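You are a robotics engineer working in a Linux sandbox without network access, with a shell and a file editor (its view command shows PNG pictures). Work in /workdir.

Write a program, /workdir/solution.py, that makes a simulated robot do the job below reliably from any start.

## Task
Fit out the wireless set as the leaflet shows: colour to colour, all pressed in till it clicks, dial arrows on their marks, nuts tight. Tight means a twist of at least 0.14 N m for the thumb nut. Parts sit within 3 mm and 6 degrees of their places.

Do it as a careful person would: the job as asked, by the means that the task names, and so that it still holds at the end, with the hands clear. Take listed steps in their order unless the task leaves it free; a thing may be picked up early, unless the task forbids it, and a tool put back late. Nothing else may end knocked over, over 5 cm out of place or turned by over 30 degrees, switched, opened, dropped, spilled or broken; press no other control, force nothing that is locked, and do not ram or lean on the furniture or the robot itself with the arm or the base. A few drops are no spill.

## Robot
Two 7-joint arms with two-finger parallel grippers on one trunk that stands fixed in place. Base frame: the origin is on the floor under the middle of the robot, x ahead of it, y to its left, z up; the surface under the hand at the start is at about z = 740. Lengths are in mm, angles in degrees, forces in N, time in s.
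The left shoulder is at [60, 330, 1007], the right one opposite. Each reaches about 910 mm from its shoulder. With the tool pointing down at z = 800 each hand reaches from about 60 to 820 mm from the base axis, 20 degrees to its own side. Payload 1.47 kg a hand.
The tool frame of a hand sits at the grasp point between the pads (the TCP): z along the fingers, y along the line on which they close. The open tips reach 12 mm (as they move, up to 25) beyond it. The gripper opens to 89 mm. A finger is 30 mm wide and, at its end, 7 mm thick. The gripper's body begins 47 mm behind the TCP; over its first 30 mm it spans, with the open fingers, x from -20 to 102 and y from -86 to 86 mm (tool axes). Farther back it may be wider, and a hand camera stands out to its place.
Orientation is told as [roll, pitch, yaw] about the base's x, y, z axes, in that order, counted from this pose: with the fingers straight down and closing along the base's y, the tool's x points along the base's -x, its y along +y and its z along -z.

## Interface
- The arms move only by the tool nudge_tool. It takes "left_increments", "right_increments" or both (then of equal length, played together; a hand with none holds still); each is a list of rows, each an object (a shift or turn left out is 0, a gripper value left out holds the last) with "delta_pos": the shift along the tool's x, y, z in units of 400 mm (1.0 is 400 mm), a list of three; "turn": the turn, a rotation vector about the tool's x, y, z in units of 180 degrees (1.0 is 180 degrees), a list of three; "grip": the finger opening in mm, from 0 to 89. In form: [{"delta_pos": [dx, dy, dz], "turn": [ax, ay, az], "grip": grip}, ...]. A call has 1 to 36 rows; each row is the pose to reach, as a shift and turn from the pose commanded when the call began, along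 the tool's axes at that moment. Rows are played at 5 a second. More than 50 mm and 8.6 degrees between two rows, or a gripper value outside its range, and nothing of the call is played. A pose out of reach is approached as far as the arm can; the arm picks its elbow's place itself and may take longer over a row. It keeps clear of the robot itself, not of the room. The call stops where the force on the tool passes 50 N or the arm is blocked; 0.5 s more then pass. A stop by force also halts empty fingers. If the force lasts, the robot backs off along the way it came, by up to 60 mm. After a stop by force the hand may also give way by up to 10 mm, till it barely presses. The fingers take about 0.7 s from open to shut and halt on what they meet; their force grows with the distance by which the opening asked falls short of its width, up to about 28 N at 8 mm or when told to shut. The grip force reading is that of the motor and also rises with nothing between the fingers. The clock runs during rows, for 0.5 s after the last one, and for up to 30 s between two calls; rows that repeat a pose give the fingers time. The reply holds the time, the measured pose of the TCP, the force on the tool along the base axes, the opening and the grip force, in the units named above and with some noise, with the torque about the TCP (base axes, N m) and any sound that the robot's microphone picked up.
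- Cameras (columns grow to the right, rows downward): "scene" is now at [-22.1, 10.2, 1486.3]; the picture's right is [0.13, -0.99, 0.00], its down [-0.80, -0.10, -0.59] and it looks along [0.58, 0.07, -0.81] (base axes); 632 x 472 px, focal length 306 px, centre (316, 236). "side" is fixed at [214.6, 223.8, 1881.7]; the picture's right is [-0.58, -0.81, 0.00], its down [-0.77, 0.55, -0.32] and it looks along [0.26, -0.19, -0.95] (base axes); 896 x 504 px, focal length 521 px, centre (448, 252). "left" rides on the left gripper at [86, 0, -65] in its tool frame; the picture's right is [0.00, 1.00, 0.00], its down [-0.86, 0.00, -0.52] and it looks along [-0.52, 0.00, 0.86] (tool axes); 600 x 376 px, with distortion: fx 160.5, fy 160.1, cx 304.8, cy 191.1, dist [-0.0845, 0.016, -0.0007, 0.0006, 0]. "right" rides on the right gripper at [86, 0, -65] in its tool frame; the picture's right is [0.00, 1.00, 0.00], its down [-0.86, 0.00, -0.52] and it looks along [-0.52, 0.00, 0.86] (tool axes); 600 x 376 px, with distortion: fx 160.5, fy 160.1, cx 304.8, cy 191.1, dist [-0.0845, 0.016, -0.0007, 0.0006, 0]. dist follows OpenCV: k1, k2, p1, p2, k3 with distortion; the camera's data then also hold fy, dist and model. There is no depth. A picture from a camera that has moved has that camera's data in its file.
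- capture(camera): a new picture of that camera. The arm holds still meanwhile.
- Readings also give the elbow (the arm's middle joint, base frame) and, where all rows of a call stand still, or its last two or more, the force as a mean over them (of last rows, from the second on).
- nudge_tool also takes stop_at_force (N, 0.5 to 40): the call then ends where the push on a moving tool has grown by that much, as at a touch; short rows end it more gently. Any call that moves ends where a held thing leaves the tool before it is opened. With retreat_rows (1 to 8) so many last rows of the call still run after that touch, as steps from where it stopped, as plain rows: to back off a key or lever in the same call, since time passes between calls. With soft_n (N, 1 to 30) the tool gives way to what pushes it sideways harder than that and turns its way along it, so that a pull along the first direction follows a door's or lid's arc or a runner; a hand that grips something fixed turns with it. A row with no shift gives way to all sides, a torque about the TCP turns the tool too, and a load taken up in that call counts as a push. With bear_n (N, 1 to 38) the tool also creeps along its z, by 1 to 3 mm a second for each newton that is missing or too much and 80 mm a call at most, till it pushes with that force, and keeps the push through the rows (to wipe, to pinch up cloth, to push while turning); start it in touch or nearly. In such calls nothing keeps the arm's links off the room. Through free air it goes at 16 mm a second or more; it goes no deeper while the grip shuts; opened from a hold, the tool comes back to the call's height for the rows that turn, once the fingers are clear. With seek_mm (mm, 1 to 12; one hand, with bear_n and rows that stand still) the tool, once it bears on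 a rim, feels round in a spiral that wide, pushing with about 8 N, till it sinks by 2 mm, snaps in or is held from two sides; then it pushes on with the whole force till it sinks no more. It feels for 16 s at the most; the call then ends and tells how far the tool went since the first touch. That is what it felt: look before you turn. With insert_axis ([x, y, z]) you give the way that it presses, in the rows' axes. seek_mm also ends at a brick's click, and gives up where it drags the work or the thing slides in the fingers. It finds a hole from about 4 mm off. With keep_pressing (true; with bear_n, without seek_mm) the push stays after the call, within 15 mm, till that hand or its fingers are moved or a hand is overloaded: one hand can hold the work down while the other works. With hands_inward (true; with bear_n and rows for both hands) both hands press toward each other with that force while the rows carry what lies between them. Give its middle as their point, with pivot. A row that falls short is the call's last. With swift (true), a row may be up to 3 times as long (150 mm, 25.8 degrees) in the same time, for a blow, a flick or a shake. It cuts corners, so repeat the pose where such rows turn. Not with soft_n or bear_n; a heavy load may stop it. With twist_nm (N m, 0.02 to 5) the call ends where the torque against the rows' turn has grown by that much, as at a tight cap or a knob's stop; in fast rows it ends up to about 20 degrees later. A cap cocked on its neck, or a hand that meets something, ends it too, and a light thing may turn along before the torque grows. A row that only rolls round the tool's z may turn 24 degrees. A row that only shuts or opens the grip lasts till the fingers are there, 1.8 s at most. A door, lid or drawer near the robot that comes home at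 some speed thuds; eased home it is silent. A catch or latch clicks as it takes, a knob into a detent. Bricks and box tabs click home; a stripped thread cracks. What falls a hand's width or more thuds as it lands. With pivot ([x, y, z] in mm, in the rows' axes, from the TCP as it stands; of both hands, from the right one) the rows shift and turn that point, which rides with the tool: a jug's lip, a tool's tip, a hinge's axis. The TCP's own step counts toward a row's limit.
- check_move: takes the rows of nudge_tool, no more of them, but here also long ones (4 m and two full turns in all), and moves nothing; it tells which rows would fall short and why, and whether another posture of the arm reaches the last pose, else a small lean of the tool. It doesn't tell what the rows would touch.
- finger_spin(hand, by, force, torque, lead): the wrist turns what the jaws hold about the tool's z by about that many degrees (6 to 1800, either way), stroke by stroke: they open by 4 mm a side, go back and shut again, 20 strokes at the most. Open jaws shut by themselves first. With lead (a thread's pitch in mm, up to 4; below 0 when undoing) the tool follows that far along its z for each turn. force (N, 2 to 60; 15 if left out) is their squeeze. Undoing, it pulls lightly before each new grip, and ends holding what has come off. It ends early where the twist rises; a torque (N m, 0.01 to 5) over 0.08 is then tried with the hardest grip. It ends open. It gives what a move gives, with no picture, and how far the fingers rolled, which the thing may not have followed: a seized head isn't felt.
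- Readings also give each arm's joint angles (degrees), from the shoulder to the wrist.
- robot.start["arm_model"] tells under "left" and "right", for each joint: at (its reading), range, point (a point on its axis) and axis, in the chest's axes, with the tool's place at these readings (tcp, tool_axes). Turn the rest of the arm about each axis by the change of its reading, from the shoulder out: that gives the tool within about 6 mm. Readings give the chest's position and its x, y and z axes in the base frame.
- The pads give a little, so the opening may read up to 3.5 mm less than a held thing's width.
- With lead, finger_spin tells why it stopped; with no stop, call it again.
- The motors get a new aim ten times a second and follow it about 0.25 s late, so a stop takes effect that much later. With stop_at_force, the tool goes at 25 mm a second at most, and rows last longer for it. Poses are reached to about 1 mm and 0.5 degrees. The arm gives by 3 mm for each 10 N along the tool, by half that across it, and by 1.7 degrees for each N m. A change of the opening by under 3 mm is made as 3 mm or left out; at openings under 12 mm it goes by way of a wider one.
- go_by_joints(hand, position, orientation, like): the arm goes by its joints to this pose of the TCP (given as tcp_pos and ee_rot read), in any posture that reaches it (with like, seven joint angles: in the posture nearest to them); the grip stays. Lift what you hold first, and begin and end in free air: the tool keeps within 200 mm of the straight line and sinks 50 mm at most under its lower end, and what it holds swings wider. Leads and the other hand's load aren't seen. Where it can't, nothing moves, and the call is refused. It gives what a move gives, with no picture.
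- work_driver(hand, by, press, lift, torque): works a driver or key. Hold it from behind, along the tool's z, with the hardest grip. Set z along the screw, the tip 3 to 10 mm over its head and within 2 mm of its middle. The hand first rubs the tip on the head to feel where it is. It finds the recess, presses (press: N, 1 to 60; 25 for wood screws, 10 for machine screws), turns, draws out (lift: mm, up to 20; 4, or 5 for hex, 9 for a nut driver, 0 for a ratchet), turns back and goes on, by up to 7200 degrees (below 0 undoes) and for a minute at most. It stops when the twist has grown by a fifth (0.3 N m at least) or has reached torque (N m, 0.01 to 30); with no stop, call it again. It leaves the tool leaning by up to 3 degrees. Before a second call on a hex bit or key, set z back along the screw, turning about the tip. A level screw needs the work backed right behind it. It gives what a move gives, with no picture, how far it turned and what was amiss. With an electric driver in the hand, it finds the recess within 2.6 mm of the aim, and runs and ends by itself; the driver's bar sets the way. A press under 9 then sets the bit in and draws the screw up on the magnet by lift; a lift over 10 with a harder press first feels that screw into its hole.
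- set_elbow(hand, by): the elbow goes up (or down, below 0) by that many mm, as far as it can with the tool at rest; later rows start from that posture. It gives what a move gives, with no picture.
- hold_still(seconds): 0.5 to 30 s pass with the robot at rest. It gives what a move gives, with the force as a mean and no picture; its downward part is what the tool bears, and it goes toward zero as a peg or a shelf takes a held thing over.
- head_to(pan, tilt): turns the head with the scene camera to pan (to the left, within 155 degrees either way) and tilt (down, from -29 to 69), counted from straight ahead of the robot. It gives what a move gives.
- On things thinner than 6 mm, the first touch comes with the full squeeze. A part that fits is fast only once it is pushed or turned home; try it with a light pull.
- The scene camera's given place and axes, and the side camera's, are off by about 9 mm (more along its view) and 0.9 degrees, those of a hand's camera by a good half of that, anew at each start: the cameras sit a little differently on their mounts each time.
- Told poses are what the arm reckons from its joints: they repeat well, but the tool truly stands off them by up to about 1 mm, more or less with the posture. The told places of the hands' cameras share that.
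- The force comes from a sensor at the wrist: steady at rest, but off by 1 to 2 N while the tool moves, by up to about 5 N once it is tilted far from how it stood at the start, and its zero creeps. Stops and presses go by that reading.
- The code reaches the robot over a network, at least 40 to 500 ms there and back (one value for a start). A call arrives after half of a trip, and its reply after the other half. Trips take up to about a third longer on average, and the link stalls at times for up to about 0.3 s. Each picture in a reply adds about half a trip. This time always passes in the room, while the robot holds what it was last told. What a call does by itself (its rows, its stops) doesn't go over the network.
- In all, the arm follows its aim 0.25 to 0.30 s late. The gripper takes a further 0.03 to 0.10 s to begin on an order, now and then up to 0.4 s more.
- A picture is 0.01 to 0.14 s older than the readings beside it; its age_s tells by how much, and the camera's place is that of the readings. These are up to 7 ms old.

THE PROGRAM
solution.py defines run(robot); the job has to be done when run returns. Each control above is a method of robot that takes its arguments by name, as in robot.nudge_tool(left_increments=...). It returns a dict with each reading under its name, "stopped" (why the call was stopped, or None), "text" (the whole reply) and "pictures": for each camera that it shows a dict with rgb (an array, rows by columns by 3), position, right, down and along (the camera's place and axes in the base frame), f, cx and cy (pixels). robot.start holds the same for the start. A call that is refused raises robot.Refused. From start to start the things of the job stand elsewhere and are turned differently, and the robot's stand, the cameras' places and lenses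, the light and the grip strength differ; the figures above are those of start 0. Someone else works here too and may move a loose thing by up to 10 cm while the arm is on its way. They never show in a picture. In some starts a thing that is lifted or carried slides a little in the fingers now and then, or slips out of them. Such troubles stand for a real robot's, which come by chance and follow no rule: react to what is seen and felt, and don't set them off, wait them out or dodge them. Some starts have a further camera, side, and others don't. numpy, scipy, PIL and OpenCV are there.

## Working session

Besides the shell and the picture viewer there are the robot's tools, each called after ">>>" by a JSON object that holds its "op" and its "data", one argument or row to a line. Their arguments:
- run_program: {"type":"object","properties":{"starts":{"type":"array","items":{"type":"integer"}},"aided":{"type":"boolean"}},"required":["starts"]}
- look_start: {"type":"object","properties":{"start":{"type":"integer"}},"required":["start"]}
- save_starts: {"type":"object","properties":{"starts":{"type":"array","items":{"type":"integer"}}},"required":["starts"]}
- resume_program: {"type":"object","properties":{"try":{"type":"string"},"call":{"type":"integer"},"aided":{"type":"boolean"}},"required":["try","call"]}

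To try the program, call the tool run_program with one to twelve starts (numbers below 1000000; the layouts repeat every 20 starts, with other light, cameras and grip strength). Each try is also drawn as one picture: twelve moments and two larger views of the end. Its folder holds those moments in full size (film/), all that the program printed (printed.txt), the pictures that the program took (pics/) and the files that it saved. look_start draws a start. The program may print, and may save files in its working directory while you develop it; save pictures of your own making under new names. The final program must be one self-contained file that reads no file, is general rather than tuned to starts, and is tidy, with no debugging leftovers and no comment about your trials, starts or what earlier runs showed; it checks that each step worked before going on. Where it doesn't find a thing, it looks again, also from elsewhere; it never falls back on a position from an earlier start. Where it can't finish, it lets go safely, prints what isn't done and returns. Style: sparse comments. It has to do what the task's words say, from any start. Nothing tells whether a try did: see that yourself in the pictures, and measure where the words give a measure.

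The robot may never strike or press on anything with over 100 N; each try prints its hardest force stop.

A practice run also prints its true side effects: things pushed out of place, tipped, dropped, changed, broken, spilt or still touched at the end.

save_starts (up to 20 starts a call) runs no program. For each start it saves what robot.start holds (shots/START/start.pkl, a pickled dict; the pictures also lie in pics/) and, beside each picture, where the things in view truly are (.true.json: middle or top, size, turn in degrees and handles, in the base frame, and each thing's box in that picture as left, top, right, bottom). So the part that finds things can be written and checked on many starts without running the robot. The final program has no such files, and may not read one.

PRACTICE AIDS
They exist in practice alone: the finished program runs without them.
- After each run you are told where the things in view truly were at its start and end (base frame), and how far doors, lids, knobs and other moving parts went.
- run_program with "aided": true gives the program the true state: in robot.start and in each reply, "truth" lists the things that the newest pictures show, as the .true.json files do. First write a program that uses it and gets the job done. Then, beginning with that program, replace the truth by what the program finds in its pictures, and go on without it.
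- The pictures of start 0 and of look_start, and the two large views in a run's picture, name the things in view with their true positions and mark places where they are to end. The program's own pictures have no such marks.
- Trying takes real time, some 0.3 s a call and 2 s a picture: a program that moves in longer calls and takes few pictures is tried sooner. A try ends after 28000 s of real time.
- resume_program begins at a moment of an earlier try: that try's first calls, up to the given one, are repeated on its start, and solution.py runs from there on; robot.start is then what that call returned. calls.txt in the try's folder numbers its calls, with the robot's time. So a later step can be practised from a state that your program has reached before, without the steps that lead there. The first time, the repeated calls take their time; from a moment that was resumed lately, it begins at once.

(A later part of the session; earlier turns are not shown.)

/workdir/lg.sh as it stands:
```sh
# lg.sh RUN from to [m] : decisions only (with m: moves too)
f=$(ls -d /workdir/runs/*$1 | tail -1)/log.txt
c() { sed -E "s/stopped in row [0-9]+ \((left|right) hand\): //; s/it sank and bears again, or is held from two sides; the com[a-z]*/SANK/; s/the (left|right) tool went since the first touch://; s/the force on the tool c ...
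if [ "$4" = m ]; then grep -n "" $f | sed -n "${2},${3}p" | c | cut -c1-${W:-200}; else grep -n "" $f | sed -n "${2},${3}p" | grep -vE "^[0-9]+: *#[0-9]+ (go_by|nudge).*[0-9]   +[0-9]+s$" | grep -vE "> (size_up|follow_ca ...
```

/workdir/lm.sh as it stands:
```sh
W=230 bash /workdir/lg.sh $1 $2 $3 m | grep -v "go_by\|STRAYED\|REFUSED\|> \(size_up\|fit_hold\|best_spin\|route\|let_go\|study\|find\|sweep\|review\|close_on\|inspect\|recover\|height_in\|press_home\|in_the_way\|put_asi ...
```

```bash
cd /workdir; grep -h -o "heard: [a-z ,]*" runs/01[4568]_*/log.txt runs/020*/log.txt | sort | uniq -c; grep -n "heard: .*pop" runs/01[4568]_*/log.txt runs/020*/log.txt | cut -c1-150 | awk -F'[ :]+' '{print $1,$2,$7,$8,$9,$10}' | head -20; C=190 bash lm.sh 020_start937 760 935 "s/xx//" | grep -v "^[0-9]*: *#" | head -60
```

```text
      2 heard: crash
      3 heard: pop
    728 heard: snap
      6 heard: thud
      1 heard: thud, thud
runs/014_start502/log.txt 518 [581.8 335.5 847.3] [
runs/015_start609/log.txt 3369 [659.2 130.8 914.8] [
runs/020_start937/log.txt 580 [572. 203.3 876.7] [
790: < size_up True <link [499.3 -230.3 766.4] z[0 0 100] x86 s=0.67 | T-off [1.7 -0.7 -0.4] yaw=-94.0 tilt=0>
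792: < size_up False <nut [413.6 359.5 751 ] z[-80 -61 0] x-53 s=0.22 | T-off [17.4 -25.5 -4 ] yaw=-86.0 tilt=180>
794: < size_up True <nut [467.1 81.7 747.5] z[0 0 100] x179 s=0.74 | T-off [0.9 0.3 -0.5] yaw=-118.0 tilt=0>
796: < size_up False <knob [711.9 -408.3 751.3] z[0 0 100] x-0 s=0.43 | T-off [1.1 1.3 -0.3] yaw=-38.0 tilt=0>
798: < size_up True <dial [466.7 -37.5 751.3] z[0 0 100] x173 s=0.70 | T-off [1.3 0.5 -0.3] yaw=173.0 tilt=0>
800: < size_up True <dial [636.4 -183.8 767.3] z[0 0 100] x99 s=0.61 | T-off [1.6 0.8 -0.3] yaw=99.0 tilt=0>
802: < size_up True <green coil [738.1 -248.1 805.5] z[0 0 100] x86 s=0.57 | T-off [1.9 1.1 -13.5] yaw=-94.0 tilt=0>
804: < size_up True <red coil [733.9 -309.7 801.5] z[0 0 100] x-94 s=0.60 | T-off [2.1 0.7 -13.5] yaw=-94.0 tilt=0>
806: < size_up True <cream coil [611.2 -378.5 749.5] z[-5 -100 0] x42 s=0.54 | T-off [16.8 1.5 -0.5] yaw=8.0 tilt=90>
808: < size_up True <silver valve [644.8 537.8 759.1] z[-89 44 13] x154 s=0.52 | T-off [46.2 56.2 -0.1] yaw=156.0 tilt=83>
810: < size_up True <blue valve [480.1 181.7 759 ] z[-70 -70 13] x-112 s=0.60 >
812: < size_up True <silver valve [691.2 594.1 759.1] z[-81 57 13] x143 s=0.53 | T-off [-0.2 -0.1 -0.1] yaw=156.0 tilt=83>
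814: < size_up True <orange valve [536.7 369.9 775.1] z[-58 81 13] x134 s=0.59 >
818:> advance <blue plug [711.1 114.5 824.6] z[-51 86 2] x3 s=0.37 | T-off [-154.1 356.5 -61.6] yaw=-175.0 tilt=89> seat blue plug
827:  < size_up False <blue plug [711.1 114.5 824.6] z[-51 86 2] x3 s=0.30 | T-off [-154.1 356.5 -61.6] yaw=-175.0 tilt=89>
833:  < size_up False <blue plug [711.1 114.5 824.6] z[-51 86 2] x3 s=0.36 | T-off [-154.1 356.5 -61.6] yaw=-175.0 tilt=89>
834:  > seek_near <blue plug [711.1 114.5 824.6] z[-51 86 2] x3 s=0.36 | T-off [-154.1 356.5 -61.6] yaw=-175.0 tilt=89> [711.1 114.5 824.6]
843:  < seek_near  <blue plug [557.7 199.6 853 ] z[14 -54 83] x-59 s=0.37 | T-off [-0.7 271.4 -90 ] yaw=-175.0 tilt=89>
844:  ~ the blue plug was not where it had been seen
845: ! inspect TROUBLE the blue plug was not where it had been seen
846:! advance TROUBLE the blue plug was not where it had been seen
849:> track_case
853:< track_case 
854:> advance <blue plug [557.7 199.6 853 ] z[14 -54 83] x-59 s=0.37 | T-off [-0.7 271.4 -90 ] yaw=-175.0 tilt=89> seat blue plug
862:  < size_up False <blue plug [557.7 199.6 853 ] z[14 -54 83] x-59 s=0.20 | T-off [-0.7 271.4 -90 ] yaw=-175.0 tilt=89>
863:  > seek_near <blue plug [557.7 199.6 853 ] z[14 -54 83] x-59 s=0.20 | T-off [-0.7 271.4 -90 ] yaw=-175.0 tilt=89> [557.7 199.6 853 ]
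871:  < seek_near  <blue plug [704.7 122.5 824.6] z[9 100 2] x-123 s=0.39 | T-off [-147.7 348.5 -61.6] yaw=-175.0 tilt=89>
872:  ~ the blue plug was not where it had been seen
873: ! inspect TROUBLE the blue plug was not where it had been seen
874:! advance TROUBLE the blue plug was not where it had been seen
877:> track_case
881:< track_case 
882:> advance <blue plug [704.7 122.5 824.6] z[9 100 2] x-123 s=0.39 | T-off [-147.7 348.5 -61.6] yaw=-175.0 tilt=89> seat blue plug
890:  < size_up False <blue plug [704.7 122.5 824.6] z[9 100 2] x-123 s=0.26 | T-off [-147.7 348.5 -61.6] yaw=-175.0 tilt=89>
891:  > seek_near <blue plug [704.7 122.5 824.6] z[9 100 2] x-123 s=0.26 | T-off [-147.7 348.5 -61.6] yaw=-175.0 tilt=89> [704.7 122.5 824.6]
901:  < seek_near  <blue plug None s=0.26 >
902:  ~ the blue plug was not where it had been seen
903: ! inspect TROUBLE the blue plug was not where it had been seen
904:! advance TROUBLE the blue plug was not where it had been seen
907:> track_case
911:< track_case 
```

```bash
cd /workdir && C=205 bash lm.sh 020_start925 895 990 "s/ s=0\...//" | head -80
```

```text
901:  < fit_hold [[518.6 49.2 947.2] z[18 9 98] x139 0.67 0.58]
902: < show_hold  left <green coil [518.6 49.2 947.2] z[18 9 98] x139 | T-off [-3.6 -2.2 -14.2] yaw=-41.0 tilt=12>
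903: FORCED show_hold
904: > show_hold left <green coil [518.6 49.2 947.2] z[18 9 98] x139 | T-off [-3.6 -2.2 -14.2] yaw=-41.0 tilt=12>
915:  < fit_hold [[515.8 52.8 947 ] z[18 4 98] x124 0.66 0.64]
916: < show_hold  left <green coil [516.8 53.2 947.2] z[20 5 98] x124 | T-off [-3.8 -1.2 -14.2] yaw=-56.0 tilt=11>
917: INJECTED 13
918: > insert left <green coil [516.8 53.2 947.2] z[20 5 98] x124 | T-off [-3.8 -1.2 -14.2] yaw=-56.0 tilt=11> seat green coil arr(2, 4, 4)
922:  #729 l t=1415 [640.2 285.9 948.5] [-0 -28 0] F [1.1 -1.4 -1.7] g 18.7 
923:  #731 l t=1417 [640.2 285.5 948.7] [-0 -28 0] F [1.2 -1.5 -1.7] g 18.7 
924:  > feel_in left <green coil [651.2 285 904.7] z[0 0 100] x-90 | T-off [11.8 0 -11.7] yaw=90.0 tilt=13> seat green coil [651 285.3 880.5] z[0 0 100] x-90 0 False
925:   #732 l t=1418 [639.9 286 939.5] [-0 -28 0] F [0.7 -1.6 -1.6] g 18.7 
926:   #733 l t=1422 [641.7 286.8 925 ] [-0 -30 0] F [0.6 -1.6 0 ] g 19.3 {bear_n: 12, seek_mm: 3}  SANK [ [1.1, 0.7, -11.0], stops so far: 1]
927:   > push 42 9
928:    #734 l t=1423 [642.1 286.9 925 ] [-0 -30 0] F [-2.4 -1.8 8.1] g 19.3 
929:    #735 l t=1425 [641.8 286.9 924.9] [-0 -30 0] F [-2 -2 15.5] g 19.3 
930:    #736 l t=1426 [641.3 286.7 924.8] [-0 -30 1] F [-0.3 -2.3 21.1] g 18.7 
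931:    #737 l t=1428 [641.4 287.1 924.8] [-1 -30 1] F [2.3 -1.5 26.8] g 18.7 
932:    #738 l t=1430 [641 286.8 924.4] [-0 -29 0] F [-0.4 -1.8 35.9] g 18.7 
933:    #739 l t=1431 [639.9 286.3 918.9] [-0 -29 0] F [1.2 -1.5 0 ] g 19.3  the force on the tool passed its limit at 50 N (the read
934:    #740 l t=1432 [641.9 287.3 918.6] [-0 -29 0] F [0.9 -1.1 -1.6] g 19.3
935:   < push 6.10
936:  < feel_in True left <green coil [654 286.8 874.9] z[-3 0 100] x-90 | T-off [15 1.2 -4.9] yaw=91.0 tilt=19>
937: < insert False left <green coil [654 286.8 874.9] z[-3 0 100] x-90 | T-off [15 1.2 -4.9] yaw=91.0 tilt=19>
939:  #741 l t=1433 [642 287.4 918.3] [-0 -29 0] F [0.7 -1.1 -0.8] g 32.8
940:  #742 l t=1434 [636.9 287.6 926.8] [-0 -29 0] F [1.2 -1.3 -0.5] g 32.8
941:  #743 l t=1436 [617.1 288.9 960.9] [-0 -29 0] F [1.2 -1.2 -0.7] g 32.8
942:  #744 l t=1437 [617.8 286.3 962.3] [-0 -29 0] F [1.2 -1.5 -0.4] g 32.8
945:  #745 l t=1438 [617.9 286.7 962.4] [-0 -29 0] F [1.1 -1.5 -0.4] g 88.7
953: < height_in 
954: ~ the green coil is not fast
955:! advance TROUBLE the green coil is not fast
958:> track_case
963:< track_case 
964:> advance <green coil [654 286.8 874.9] z[-3 0 100] x-90 | T-off [74 67.2 -113.9] yaw=-90.0 tilt=81> seat green coil
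972:  < size_up False <green coil [654 286.8 874.9] z[-3 0 100] x-90 | T-off [74 67.2 -113.9] yaw=-90.0 tilt=81>
973:  > seek_near <green coil [654 286.8 874.9] z[-3 0 100] x-90 | T-off [74 67.2 -113.9] yaw=-90.0 tilt=81> [654 286.8 874.9]
984:  < seek_near  <green coil [715.6 359.3 763.7] z[-99 11 7] x92 | T-off [12.4 -5.3 -2.7] yaw=-90.0 tilt=81>
985:  ~ the green coil was not where it had been seen
986: ! inspect TROUBLE the green coil was not where it had been seen
987:! advance TROUBLE the green coil was not where it had been seen
990:> track_case
```

```bash
cd /workdir; C=185 bash lm.sh 020_start925 1290 2080 "s/ s=0\...//; s/, stops so far: 1//" | grep -v "size_up\|track_case\|g 88\.\|^[0-9]*: *#.* g [0-9.]* *$" | grep -v "^[0-9]*: *#[0-9]* . t=[0-9]* \[[^]]*\] \[[^]]*\] F \[[-0-9. ]* -\?[0-2]\(\.[0-9]\)\? *\] g [0-9.]* *$" | head -110
```

```text
1290:  ~ no clear way
1300:  < fit_hold [[538.5 57.6 955.8] z[-25 -2 97] x-40 0.62 0.60]
1301: < show_hold  left <cream coil [538.4 57.2 955.9] z[-26 -2 97] x-40 | T-off [3.6 -0.2 -13.9] yaw=-40.0 tilt=15>
1302: INJECTED 13
1303: > insert left <cream coil [538.4 57.2 955.9] z[-26 -2 97] x-40 | T-off [3.6 -0.2 -13.9] yaw=-40.0 tilt=15> seat cream coil arr(2, 4, 4)
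1307:  > feel_in left <cream coil [651.5 165.2 896.7] z[0 0 100] x-90 | T-off [7.5 -0.2 -14.7] yaw=-90.0 tilt=13> seat cream coil [651 165.4 872.5] z[0 0 100] x-90 0 False
1309:   #1029 l t=2017 [662.1 165 910.4] [0 -13 0] F [1.7 1.3 5.4] g 18.7 {bear_n: 12, seek_mm: 3}  [ [8.4, -0.2, -4.8]]
1310:  < feel_in False left <cream coil [660.9 165.1 876.7] z[0 0 100] x-90 | T-off [4.1 -0.1 -13.7] yaw=-90.0 tilt=6>
1313: < insert False left <cream coil [649.6 169.2 878.8] z[5 -1 100] x-90 | T-off [5.4 -0.2 -14.8] yaw=-90.0 tilt=7>
1328: < height_in 
1329: ~ the cream coil is not fast
1330:! advance TROUBLE the cream coil is not fast
1340:> advance <cream coil [649.6 169.2 878.8] z[5 -1 100] x-90 | T-off [12.4 0.8 -19.8] yaw=-94.0 tilt=4> seat cream coil
1356:  > seek_near <cream coil [653.4 174.8 859.5] z[0 0 100] x91 | T-off [8.6 -4.8 -0.5] yaw=-94.0 tilt=4> [649.6 169.2 878.8]
1365:  < seek_near  <cream coil [670 171.6 859.5] z[0 0 100] x83 | T-off [-8 -1.6 -0.5] yaw=-94.0 tilt=4>
1366:  ~ the cream coil was not where it had been seen
1367: ! inspect TROUBLE the cream coil was not where it had been seen
1368:! advance TROUBLE the cream coil was not where it had been seen
1377:> advance <cream coil [670 171.6 859.5] z[0 0 100] x83 | T-off [-8 -1.6 -0.5] yaw=-94.0 tilt=4> seat cream coil
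1392: < inspect [v1088 v1091 v1094 v1097 v1100] <cream coil [670.4 172 859.5] z[0 0 100] x82 | T-off [-8.4 -2 -0.5] yaw=-94.0 tilt=4>
1394: < route move 1.3 [grip left w19 [-0 0.1 38 ] z[0 0 -100] x-90] -> [641.6 169.6 872.5] z[0 0 100] x93 SEAT
1398:  #1104 l t=2146 [670.6 172.3 897.4] [-0 0 173] g 38.9 {saf: 7} 
1403: > insert left <cream coil [670.6 172.1 914.1] z[0 0 100] x82 | T-off [-8.6 -0.1 -1.1] yaw=-96.0 tilt=3> seat cream coil arr(2, 4, 4)
1408:   < fit_hold [[633.3 169.2 907.5] z[42 2 91] x92 0.62 0.31]
1409:   > show_hold left <cream coil [641.2 169.4 896.8] z[0 0 100] x92 | T-off [-9.2 -1.4 -0.8] yaw=-87.0 tilt=3>
1419:    ~ the way is too winding
1431:    < fit_hold [[525.4 66.4 964.5] z[29 -26 92] x47 0.50 0.24]
1432:   < show_hold  left <cream coil [525.4 66.4 964.5] z[29 -26 92] x47 | T-off [-0.4 -0.4 -13.5] yaw=-132.0 tilt=2>
1437:  > feel_in left <cream coil [641.6 169.5 896.5] z[0 0 100] x92 | T-off [5.4 -0.5 -11.5] yaw=-87.0 tilt=21> seat cream coil [641.5 169.8 872.5] z[0 0 100] x93 0 False
1439:   #1136 l t=2221 [649 170.8 905 ] [0 21 -178] F [0.2 -4.3 6.7] g 19.3 {bear_n: 12, seek_mm: 3}  [ [8.5, 1.3, -6.3]]
1440:  < feel_in False left <cream coil [649.5 170.7 877.8] z[2 1 100] x92 | T-off [2.5 -0.7 -10.8] yaw=-88.0 tilt=12>
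1443: < insert False left <cream coil [641.3 173.8 879.3] z[6 -1 100] x92 | T-off [3.7 0.2 -12.3] yaw=-88.0 tilt=14>
1460: < height_in 
1461: ~ the cream coil is not fast
1462:! advance TROUBLE the cream coil is not fast
1533:> advance <cream coil [820.8 -86.5 784.6] z[-26 10 96] x6 | T-off [-164.8 259.5 74.4] yaw=-94.0 tilt=4> seat cream coil
1549: < inspect [v1222 v1225 v1228 v1231 v1233] <cream coil [819.7 -77.7 773.3] z[-74 -17 65] x-179 | T-off [-163.7 250.7 85.7] yaw=-94.0 tilt=4>
1551: < route move 5.0 [grip left w19 [0 3.6 32.5] z[0 26 -97] x90] -> [636.1 173.1 872.5] z[0 0 100] x-86 SEAT
1558:  #1240 l t=2375 [796.1 -87.4 795 ] [-49 4 86] F [1 -1.5 -0.8] g 39.2 {saf: 7} 
1562:  ~ the cream coil was not caught
1563: ! close_on TROUBLE the cream coil was not caught
1564:! advance TROUBLE the cream coil was not caught
1575:> advance <cream coil [819.7 -77.7 773.3] z[-74 -17 65] x-179 | T-off [-163.7 250.7 85.7] yaw=-94.0 tilt=4> seat cream coil
1589: < inspect [v1256 v1258 v1261 v1263 v1265] <cream coil [821.6 -73.8 767.6] z[-46 -76 46] x-177 | T-off [-165.6 246.8 91.4] yaw=-94.0 tilt=4>
1591: < route move 6.3 [grip right w19 [0 -14.2 32.4] z[0 50 -87] x90] -> [636 173 872.5] z[0 0 100] x-86 SEAT
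1596:  #1270 r t=2427 [798.7 -88.9 789.9] [-49 -12 106] F [0.2 -1.6 0.2] g 32.0 {saf: 7} 
1600:  ~ the cream coil was not caught
1601: ! close_on TROUBLE the cream coil was not caught
1602:! advance TROUBLE the cream coil was not caught
1614:> advance <cream coil [821.6 -73.8 767.6] z[-46 -76 46] x-177 | T-off [-165.6 246.8 91.4] yaw=-94.0 tilt=4> seat cream coil
1629: < inspect [v1287 v1289 v1292 v1294 v1297] <cream coil [819.8 -75.4 768.8] z[-68 -48 55] x3 | T-off [-163.8 248.4 90.2] yaw=-94.0 tilt=4>
1631: < route move 8.7 [grip right w19 [-0 -3.8 38.4] z[0 50 -87] x90] -> [636.2 172.9 872.5] z[0 0 100] x-86 SEAT
1636:  #1302 r t=2484 [787.2 -98.8 797.6] [66 31 -37] F [1.3 -1.5 2.5] g 38.3 {saf: 7}  FORCE asked; 
1640:  ~ the cream coil was not caught
1641: ! close_on TROUBLE the cream coil was not caught
1642:! advance TROUBLE the cream coil was not caught
1713:> advance <cream coil [828.4 17 781.6] z[-26 14 96] x-179 | T-off [-172.4 156 77.4] yaw=-94.0 tilt=4> seat cream coil
1728: < inspect [v1374 v1376 v1379 v1381 v1384] <cream coil [847 17.1 766.9] z[-83 47 -30] x37 | T-off [-191 155.9 92.1] yaw=-94.0 tilt=4>
1730: < route move inf [] -> None REST
1732: < in_the_way
1733: > snatch <cream coil [847 17.1 766.9] z[-83 47 -30] x37 | T-off [-191 155.9 92.1] yaw=-94.0 tilt=4>
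1734: < snatch [inf None]
1735: ~ the cream coil cant be taken
1736:! advance TROUBLE the cream coil cant be taken
1745:> advance <cream coil [847 17.1 766.9] z[-83 47 -30] x37 | T-off [-191 155.9 92.1] yaw=-94.0 tilt=4> seat cream coil
1762: < inspect [v1394 v1396 v1400 v1402 v1406] <cream coil [848.6 2.9 766.4] z[-22 -92 -33] x-170 | T-off [-192.6 170.1 92.6] yaw=-94.0 tilt=4>
1764: < route move inf [] -> None REST
1766: < in_the_way
1767: > snatch <cream coil [848.6 2.9 766.4] z[-22 -92 -33] x-170 | T-off [-192.6 170.1 92.6] yaw=-94.0 tilt=4>
1768: < snatch [inf None]
1769: ~ the cream coil cant be taken
1770:! advance TROUBLE the cream coil cant be taken
1779:> advance <cream coil [848.6 2.9 766.4] z[-22 -92 -33] x-170 | T-off [-207.6 159.1 92.6] yaw=163.0 tilt=4> seat cream coil
1795: < inspect [v1417 v1419 v1424 v1426 v1428] <cream coil [848.3 -0.1 767.3] z[-13 94 -31] x-12 | T-off [-207.3 162.1 91.7] yaw=163.0 tilt=4>
1797: < route move inf [] -> None REST
1799: < in_the_way
1800: > snatch <cream coil [848.3 -0.1 767.3] z[-13 94 -31] x-12 | T-off [-207.3 162.1 91.7] yaw=163.0 tilt=4>
1801: < snatch [inf None]
1802: ~ the cream coil cant be taken
1803:! advance TROUBLE the cream coil cant be taken
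1872:> advance <cream coil [642 161.7 872.8] z[0 0 100] x-18 | T-off [-1 0.3 -13.8] yaw=163.0 tilt=4> seat cream coil
1882: < inspect [v1493 v1496 v1499] <cream coil [642 161.4 872.6] z[0 0 100] x-17 | T-off [-1 0.6 -13.6] yaw=163.0 tilt=4>
1884: < route move 1.2 [grip left w19 [0 -0.1 38 ] z[0 0 -100] x90] -> [635.5 173.3 872.5] z[0 0 100] x-86 SEAT
1889:  #1504 l t=2782 [642.4 161.7 911.4] [0 -0 -107] g 39.2 {saf: 7} 
1894: > insert left <cream coil [641.7 161.4 927.4] z[0 0 100] x-17 | T-off [-0.7 0.6 -14.4] yaw=163.0 tilt=4> seat cream coil arr(2, 4, 4)
1899:   < fit_hold [[636.6 173.3 897 ] z[21 2 98] x-86 0.71 0.55]
1900:   > show_hold left <cream coil [635.8 173.1 896.8] z[0 0 100] x-86 | T-off [0.2 0.9 -13.8] yaw=94.0 tilt=4>
1905:    ~ no clear way
1912:    < fit_hold [[531.4 61.8 951.6] z[-6 5 100] x-131 0.56 0.49]
1913:   < show_hold  left <cream coil [532.6 60.4 951.7] z[0 0 100] x-131 | T-off [0.4 0.6 -14.7] yaw=49.0 tilt=4>
1918:  > feel_in left <cream coil [635.5 172.9 896.6] z[0 0 100] x-86 | T-off [0.5 1.1 -14.6] yaw=94.0 tilt=4> seat cream coil [635.5 173.3 872.5] z[0 0 100] x-86 0 False
1920:   #1528 l t=2834 [634.8 172.9 913.1] [-0 -2 -176] g 19.3 {bear_n: 12, seek_mm: 3}  SANK [ [-1.2, 0.2, -11.1]]
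1921:   > push 42 9
1924:    #1531 l t=2838 [636.6 173.2 911.5] [0 -1 -176] F [4.6 -1.5 17.4] g 18.7 [heard: snap]
1926:   < push 1.60
1927:  < feel_in True left <cream coil [636.2 172.9 873.5] z[2 0 100] x-86 | T-off [-2.2 0.1 -13.5] yaw=94.0 tilt=0>
1928: < insert True left <cream coil [636.2 172.9 873.5] z[2 0 100] x-86 | T-off [-2.2 0.1 -13.5] yaw=94.0 tilt=0>
1934:< advance  <cream coil [635.5 173.3 872.5] z[0 0 100] x-86 | T-off [-1.5 -0.3 -12.5] yaw=94.0 tilt=0>
1935:> advance <silver valve [575.4 589.2 759.1] z[99 3 13] x3 | T-off [-2.4 -0.2 -0.1] yaw=124.0 tilt=83> seat silver valve
1948: < inspect [v1539 v1542 v1545] <silver valve [575.5 590.3 759.1] z[99 5 13] x3 | T-off [-2.5 -1.3 -0.1] yaw=124.0 tilt=83>
1952: < route move 5.5 [grip left w44 [-8.2 0 22.2] z[97 0 -26] x-0] -> [582 474.9 804 ] z[0 0 100] x-30 REST
1957:  #1550 l t=2867 [597.4 589.2 771.3] [-0 -8 -177] F [0.8 -0.6 0 ] g 48.8 {saf: 7} 
1962: > lay_down left <silver valve [576 588.4 815 ] z[99 5 13] x4 | T-off [-4 0.6 -2 ] yaw=122.0 tilt=83> arr(24, 4, 4)
1968:   < fit_hold [[584.1 471.1 821 ] z[0 0 100] x-60 0.47 0.21]
1971:  #1559 l t=2880 [578.1 481.7 832.6] [0 75 120] F [0.9 -1.2 -1.4] g 42.8 {saf: 4} 
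1972:  #1560 l t=2882 [577.9 481.8 829.7] [0 75 120] F [1.1 -0.9 -0.6] g 42.8 {saf: 3}  FORCE asked; t
1978: < lay_down  left
1979:< advance  <silver valve [582 474.9 804 ] z[0 0 100] x-60 | T-off [2 0.1 -2 ] yaw=108.0 tilt=0>
1980:> advance <silver valve [515.4 545.6 773.1] z[40 -88 26] x-73 | T-off [68.6 -70.6 28.9] yaw=108.0 tilt=0> seat silver valve
1994: < inspect [v1567 v1570 v1572] <silver valve [515.5 545.6 772.7] z[40 -88 28] x-73 | T-off [68.5 -70.6 29.3] yaw=108.0 tilt=0>
```

```bash
cd /workdir && sed -n '1308,1317p;1438,1447p' runs/020_start925/log.txt | cut -c1-200; grep -n "FORCED soft" -A3 runs/020*/log.txt | cut -c1-190; grep -n "< track_case\|< study_hold" runs/020_start925/log.txt | sed -n '1,200p' | awk '{print $1,$4,$5}' | grep "\[" | tr '\n' ' ' | cut -c1-900; echo; grep -n "< study_hold" runs/020_start937/log.txt | awk '{print $1,$4,$5}' | tr '\n' ' '
```

```text
   #1028 nudge l t=2007 [652.6 165.2 920.6] [ -0. -13.   0.] F [ 1.1 -0.9 -0.6] g 18.7   ['stops so far: 2, the hardest at 50 N'] 2s
   #1029 nudge l t=2017 [662.1 165.  910.4] [  0. -13.   0.] F [1.7 1.3 5.4] g 18.7 {'bear_n': 12, 'seek_mm': 3}  ['the left tool went since the first touch: [8.4, -0.2, -4.8]', 'stops so far: 2, the 
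  < feel_in False left <cream coil [660.9 165.1 876.7] z[  0   0 100] x-90 s=0.67 | T-off [  4.1  -0.1 -13.7] yaw=-90.0 tilt=6> cpu 0.0
  #1030 nudge l t=2018 [660.7 165.5 910.6] [  0. -12.   0.] F [ 13.9  -1.5 -20.3] g 18.7   ['stops so far: 2, the hardest at 50 N'] 4s
  #1031 nudge l t=2020 [652.4 168.8 912.4] [  1. -10.   0.] F [  4.7   1.2 -33.8] g 18.7   ['stops so far: 2, the hardest at 50 N'] 4s
 < insert False left <cream coil [649.6 169.2 878.8] z[  5  -1 100] x-90 s=0.67 | T-off [  5.4  -0.2 -14.8] yaw=-90.0 tilt=7> cpu 0.1
 > let_go left <cream coil [649.6 169.2 878.8] z[  5  -1 100] x-90 s=0.67 | T-off [  5.4  -0.2 -14.8] yaw=-90.0 tilt=7>
  #1032 nudge l t=2022 [660.8 161.3 946.1] [ -0. -14.   0.] F [ 1.2 -0.9 -0.5] g 32.4   ['stops so far: 2, the hardest at 50 N'] 3s
  #1033 nudge l t=2023 [657.3 162.  955.4] [  0. -14.   0.] F [ 1.2 -1.5 -0.5] g 32.4   ['stops so far: 2, the hardest at 50 N'] 1s
  #1034 nudge l t=2025 [649.8 161.4 994.9] [  0. -14.   0.] F [ 1.3 -1.2 -0.3] g 32.4   ['stops so far: 2, the hardest at 50 N'] 1s
   #1135 nudge l t=2205 [640.4 169.7 914.3] [   0.   23. -178.] F [ 1.2 -1.3 -0.8] g 19.3   ['stops so far: 2, the hardest at 50 N'] 1s
   #1136 nudge l t=2221 [649.  170.8 905. ] [   0.   21. -178.] F [ 0.2 -4.3  6.7] g 19.3 {'bear_n': 12, 'seek_mm': 3}  ['the left tool went since the first touch: [8.5, 1.3, -6.3]', 'stops so far: 2,
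  < feel_in False left <cream coil [649.5 170.7 877.8] z[  2   1 100] x92 s=0.36 | T-off [  2.5  -0.7 -10.8] yaw=-88.0 tilt=12> cpu 0.0
  #1137 nudge l t=2222 [648.5 171.2 905.2] [   0.   21. -176.] F [ 11.6  -7.6 -16.4] g 19.3   ['stops so far: 2, the hardest at 50 N'] 3s
  #1138 nudge l t=2224 [641.9 173.5 906.5] [  -1.   19. -178.] F [  4.2  -5.3 -33. ] g 19.3   ['stops so far: 2, the hardest at 50 N'] 3s
 < insert False left <cream coil [641.3 173.8 879.3] z[  6  -1 100] x92 s=0.36 | T-off [  3.7   0.2 -12.3] yaw=-88.0 tilt=14> cpu 3.1
 > let_go left <cream coil [641.3 173.8 879.3] z[  6  -1 100] x92 s=0.36 | T-off [  3.7   0.2 -12.3] yaw=-88.0 tilt=14>
  #1139 nudge l t=2226 [641.2 173.5 907.3] [  -0.   19. -178.] F [ 0.9 -1.4 -0.7] g 33.1   ['stops so far: 2, the hardest at 50 N'] 3s
  #1140 nudge l t=2227 [644.5 174.  945.8] [  -0.   21. -178.] F [ 1.1 -1.2 -0.6] g 33.1   ['stops so far: 2, the hardest at 50 N'] 2s
  #1141 nudge l t=2228 [624.9 171.8 953.7] [  -0.   19. -178.] F [ 0.8 -1.  -0.8] g 33.1   ['stops so far: 2, the hardest at 50 N'] 1s
runs/020_start923/log.txt:1024:  FORCED soft
runs/020_start923/log.txt-1025-  #828 nudge l t=1591 [655.7 261.  915.6] [  -0.   -2. -179.] F [  6.5   0.  -18.7] g 18.8   ['stops so far: 2, the hardest at 57 N'] 3s
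runs/020_start923/log.txt-1026-  #829 nudge l t=1593 [656.9 260.1 948.8] [   0.   -2. -179.] F [ 0.   0.1 -0.6] g 18.8   ['stops so far: 2, the hardest at 57 N'] 2s
runs/020_start923/log.txt-1027-  #830 nudge l t=1594 [655.8 261.2 934.1] [  -0.   -2. -178.] F [-0.1  0.  -0.3] g 18.8   ['stops so far: 2, the hardest at 57 N'] 2s
--
runs/020_start924/log.txt:449:  FORCED soft
runs/020_start924/log.txt-450-  #386 nudge r t=796 [524.1 292.4 875.9] [   1.   70. -118.] F [ 0.5 -0.1 -0.9] g 13.3    2s
runs/020_start924/log.txt-451-  #387 nudge r t=797 [520.2 295.6 887.3] [   1.   72. -118.] F [ 0.9  0.1 -0.6] g 13.3    2s
runs/020_start924/log.txt-452-  #388 nudge r t=798 [519.8 294.2 885. ] [  -1.   72. -119.] F [ 0.8  0.1 -0.7] g 13.3    1s
--
runs/020_start925/log.txt:341:  FORCED soft
runs/020_start925/log.txt-342-  #306 nudge l t=591 [579.1 296.  886.4] [ -0. -20. 104.] F [ 1.3 -0.9  0. ] g 13.7    2s
runs/020_start925/log.txt-343-  #307 nudge l t=592 [575.3 293.2 890.4] [  0. -20. 104.] F [ 1.2 -0.6  0.3] g 13.7    1s
runs/020_start925/log.txt-344-  > show_hold left <red plug [574.  297.4 862.2] z[  1   0 100] x63 s=0.69 | T-off [-1.   4.6  1.8] yaw=-180.0 tilt=11>
--
runs/020_start937/log.txt:418:  FORCED soft
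runs/020_start937/log.txt-419-  #360 nudge l t=615 [548.1 218.3 881.1] [ -1.  46. 177.] F [ 1.2 -0.2 -0.2] g 13.6    3s
runs/020_start937/log.txt-420-  #361 nudge l t=616 [549.5 215.7 885.8] [  0.  43. 178.] F [1.2 0.1 0. ] g 13.6    1s
runs/020_start937/log.txt-421-  > show_hold left <yellow plug [564.6 214.7 862. ] z[ -1   0 100] x147 s=0.62 | T-off [ 3.4  0.3 15. ] yaw=-60.0 tilt=79>
138: [646. 130.4 220: [645.7 130.5 297: [645.9 130.4 368: [645.7 130.4 413: [645.9 130.4 518: [645.2 131. 528: [645.2 130.7 581: [646.1 130.1 603: [645.9 130.5 746: [645.7 130.1 798: [646.2 130.3 819: [646. 130.4 872: [646.2 130.3 1039: [646.1 130.4 1078: [646.2 130.1 1202: [646.1 130.4 1251: [646.1 130.4 1433: [638.1 134.6 1914: [633. 138. 1969: [632.9 138.1 2030: [633.2 137.8 2111: [633.1 138.1 2191: [632.9 138.1 2268: [632.9 137.8 

110: [646.1 85.1 197: [646.8 83.9 305: [644.9 83.3 370: [646.3 84.3 461: [645.5 83.9 569: [646.3 84.3 618: [644.8 84. 677: [646.3 84.3 999: [646.7 84.3 1032: [643.1 84. 1196: [645. 84.8 1227: [645.6 84.4 1380: [645.6 84.6 1434: [646.4 84.4 1515: [641.9 86.5 1562: [646.4 84.4 1672: [641.8 87.8 1744: [642.3 86.6 1805: [641.1 87.7 1872: [642.3 86.6 1945: [642.3 88.2 
```

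```bash
cd /workdir && grep -n "coil" -B1 -A12 src/f_shape.py | sed -n 1,75p; grep -n "class Shape" -A45 src/f_shape.py
```

```text
97-
98:def coil_shape(paint, radius):
99-    shape = Shape(7).lathe([(14.5, 0, "none"), (14.5, -9.5, paint), (radius, -9.5, paint), (radius, 9.5, paint), (14.5, 9.5, "none"),
100-                            (14.5, 0, "none")], pose(spin(Y, 90)))
101-    shape.block((-7, 7), (-15.5, 15.5), (-radius - 13.5, 4 - radius), "black")
102-    for y in (-9.6, 9.6):
103-        shape.lathe([(0, 0, "brass"), (1.8, 0, "brass"), (1.8, 12, "none")], pose(pos=[0, y, -radius - 25.5]), solid=False)
104-    return shape
105-
106-
107-def plug_shape(paint):
108-    return Shape(4).lathe([(0, -19, "brass"), (1.8, -19, "brass"), (1.8, -8, paint), (6.5, -8, paint), (7, 5, paint), (6.9, 16, paint),
109-                           (5.2, 18.7, paint), (0, 18.7, paint)])
110-
--
132-    **{f"{paint} plug": plug_shape(paint) for paint, _, _ in PLUG_SOCKETS},
133:    **{f"{paint} coil": coil_shape(paint, radius) for paint, radius in COIL_RADII.items()},
134-    "silver valve": valve_shape("mirror", 0), "blue valve": valve_shape("blue", 0), "orange valve": valve_shape("orange", 12),
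135-}
136-
137-
3:class Shape:
4-    """What a part looks like: its sharp or painted rims, its round flanks, and samples of its skin."""
5-
6-    def __init__(self, spacing):
7-        self.spacing, self.solids = spacing, Solids()
8-        self.rims, self.flanks, self.skin = np.zeros((0, 20)), np.zeros((0, 11)), np.zeros((0, 8))
9-
10-    def add_rims(self, points, tangents, faces):
11-        """Each of the two faces is a normal, a way from the rim into it, and a paint."""
12-        columns = [points, tangents] + [c for normal, into, paint in faces for c in (normal, into, [PAINTS.index(paint)])]
13-        self.rims = np.r_[self.rims, np.hstack([np.broadcast_to(c, (len(points), np.shape(c)[-1])) for c in columns])]
14-
15-    def add_skin(self, points, normals, paint, area):
16-        rest = np.tile([PAINTS.index(paint), area / len(points)], (len(points), 1))
17-        self.skin = np.r_[self.skin, np.c_[points, np.broadcast_to(normals, points.shape), rest]]
18-
19-    def lathe(self, profile, frame=np.eye(4), solid=True):
20-        """A turned piece; the profile lists radius, height and the paint that follows, outside to its right."""
21-        rot, corners = frame[:3, :3], np.array([corner[:2] for corner in profile], float)
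22-        ways, lengths = unit(np.diff(corners, axis=0)), np.linalg.norm(np.diff(corners, axis=0), axis=1)
23-
24-        def ring(r, z, least):
25-            out = circle(max(least, round(6.3 * r / self.spacing)))
26-            return carry(frame, out * r + z * Z), lambda dr, dz: (out * dr + dz * Z) @ rot.T
27-
28-        for k, (dr, dz) in enumerate(ways):
29-            paint, count = profile[k][2], max(1, round(lengths[k] / self.spacing))
30-            (r, z), before = corners[k], ways[k - 1]
31-            if k and (before @ ways[k] < 0.85 or paint != profile[k - 1][2] != "none"):
32-                points, along = ring(r, z, 8)
33-                faces = [(along(before[1], -before[0]), along(*-before), profile[k - 1][2]), (along(dz, -dr), along(dr, dz), paint)]
34-                self.add_rims(points, np.cross(rot[:, 2], along(1, 0)), faces)
35-            for r, z in corners[k] + np.outer((np.arange(count) + 0.5) / count * lengths[k], ways[k]):
36-                points, along = ring(r, z, 6)
37-                self.add_skin(points[::2], along(dz, -dr)[::2], paint, 6.3 * r * lengths[k] / count)
38-                if dz > 0.3:
39-                    rows = [np.r_[carry(frame, [z * Z])[0], rot[:, 2], r, dz, -dr, side, PAINTS.index(paint)] for side in (-1, 1)]
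40-                    self.flanks = np.r_[self.flanks, rows]
41-            if dz > 0.3 and solid:
42-                self.solids += post(corners[k:k + 2, 0].mean(), *corners[k:k + 2, 1]).moved(frame)
43-        return self
44-
45-    def block(self, xs, ys, zs, paint):
46-        solid = box(xs, ys, zs)
47-        centre, half = solid.frames[0, :3, 3], solid.halves[0]
48-        for k, (a, b) in itertools.product(range(3), itertools.product((-1, 1), repeat=2)):
```

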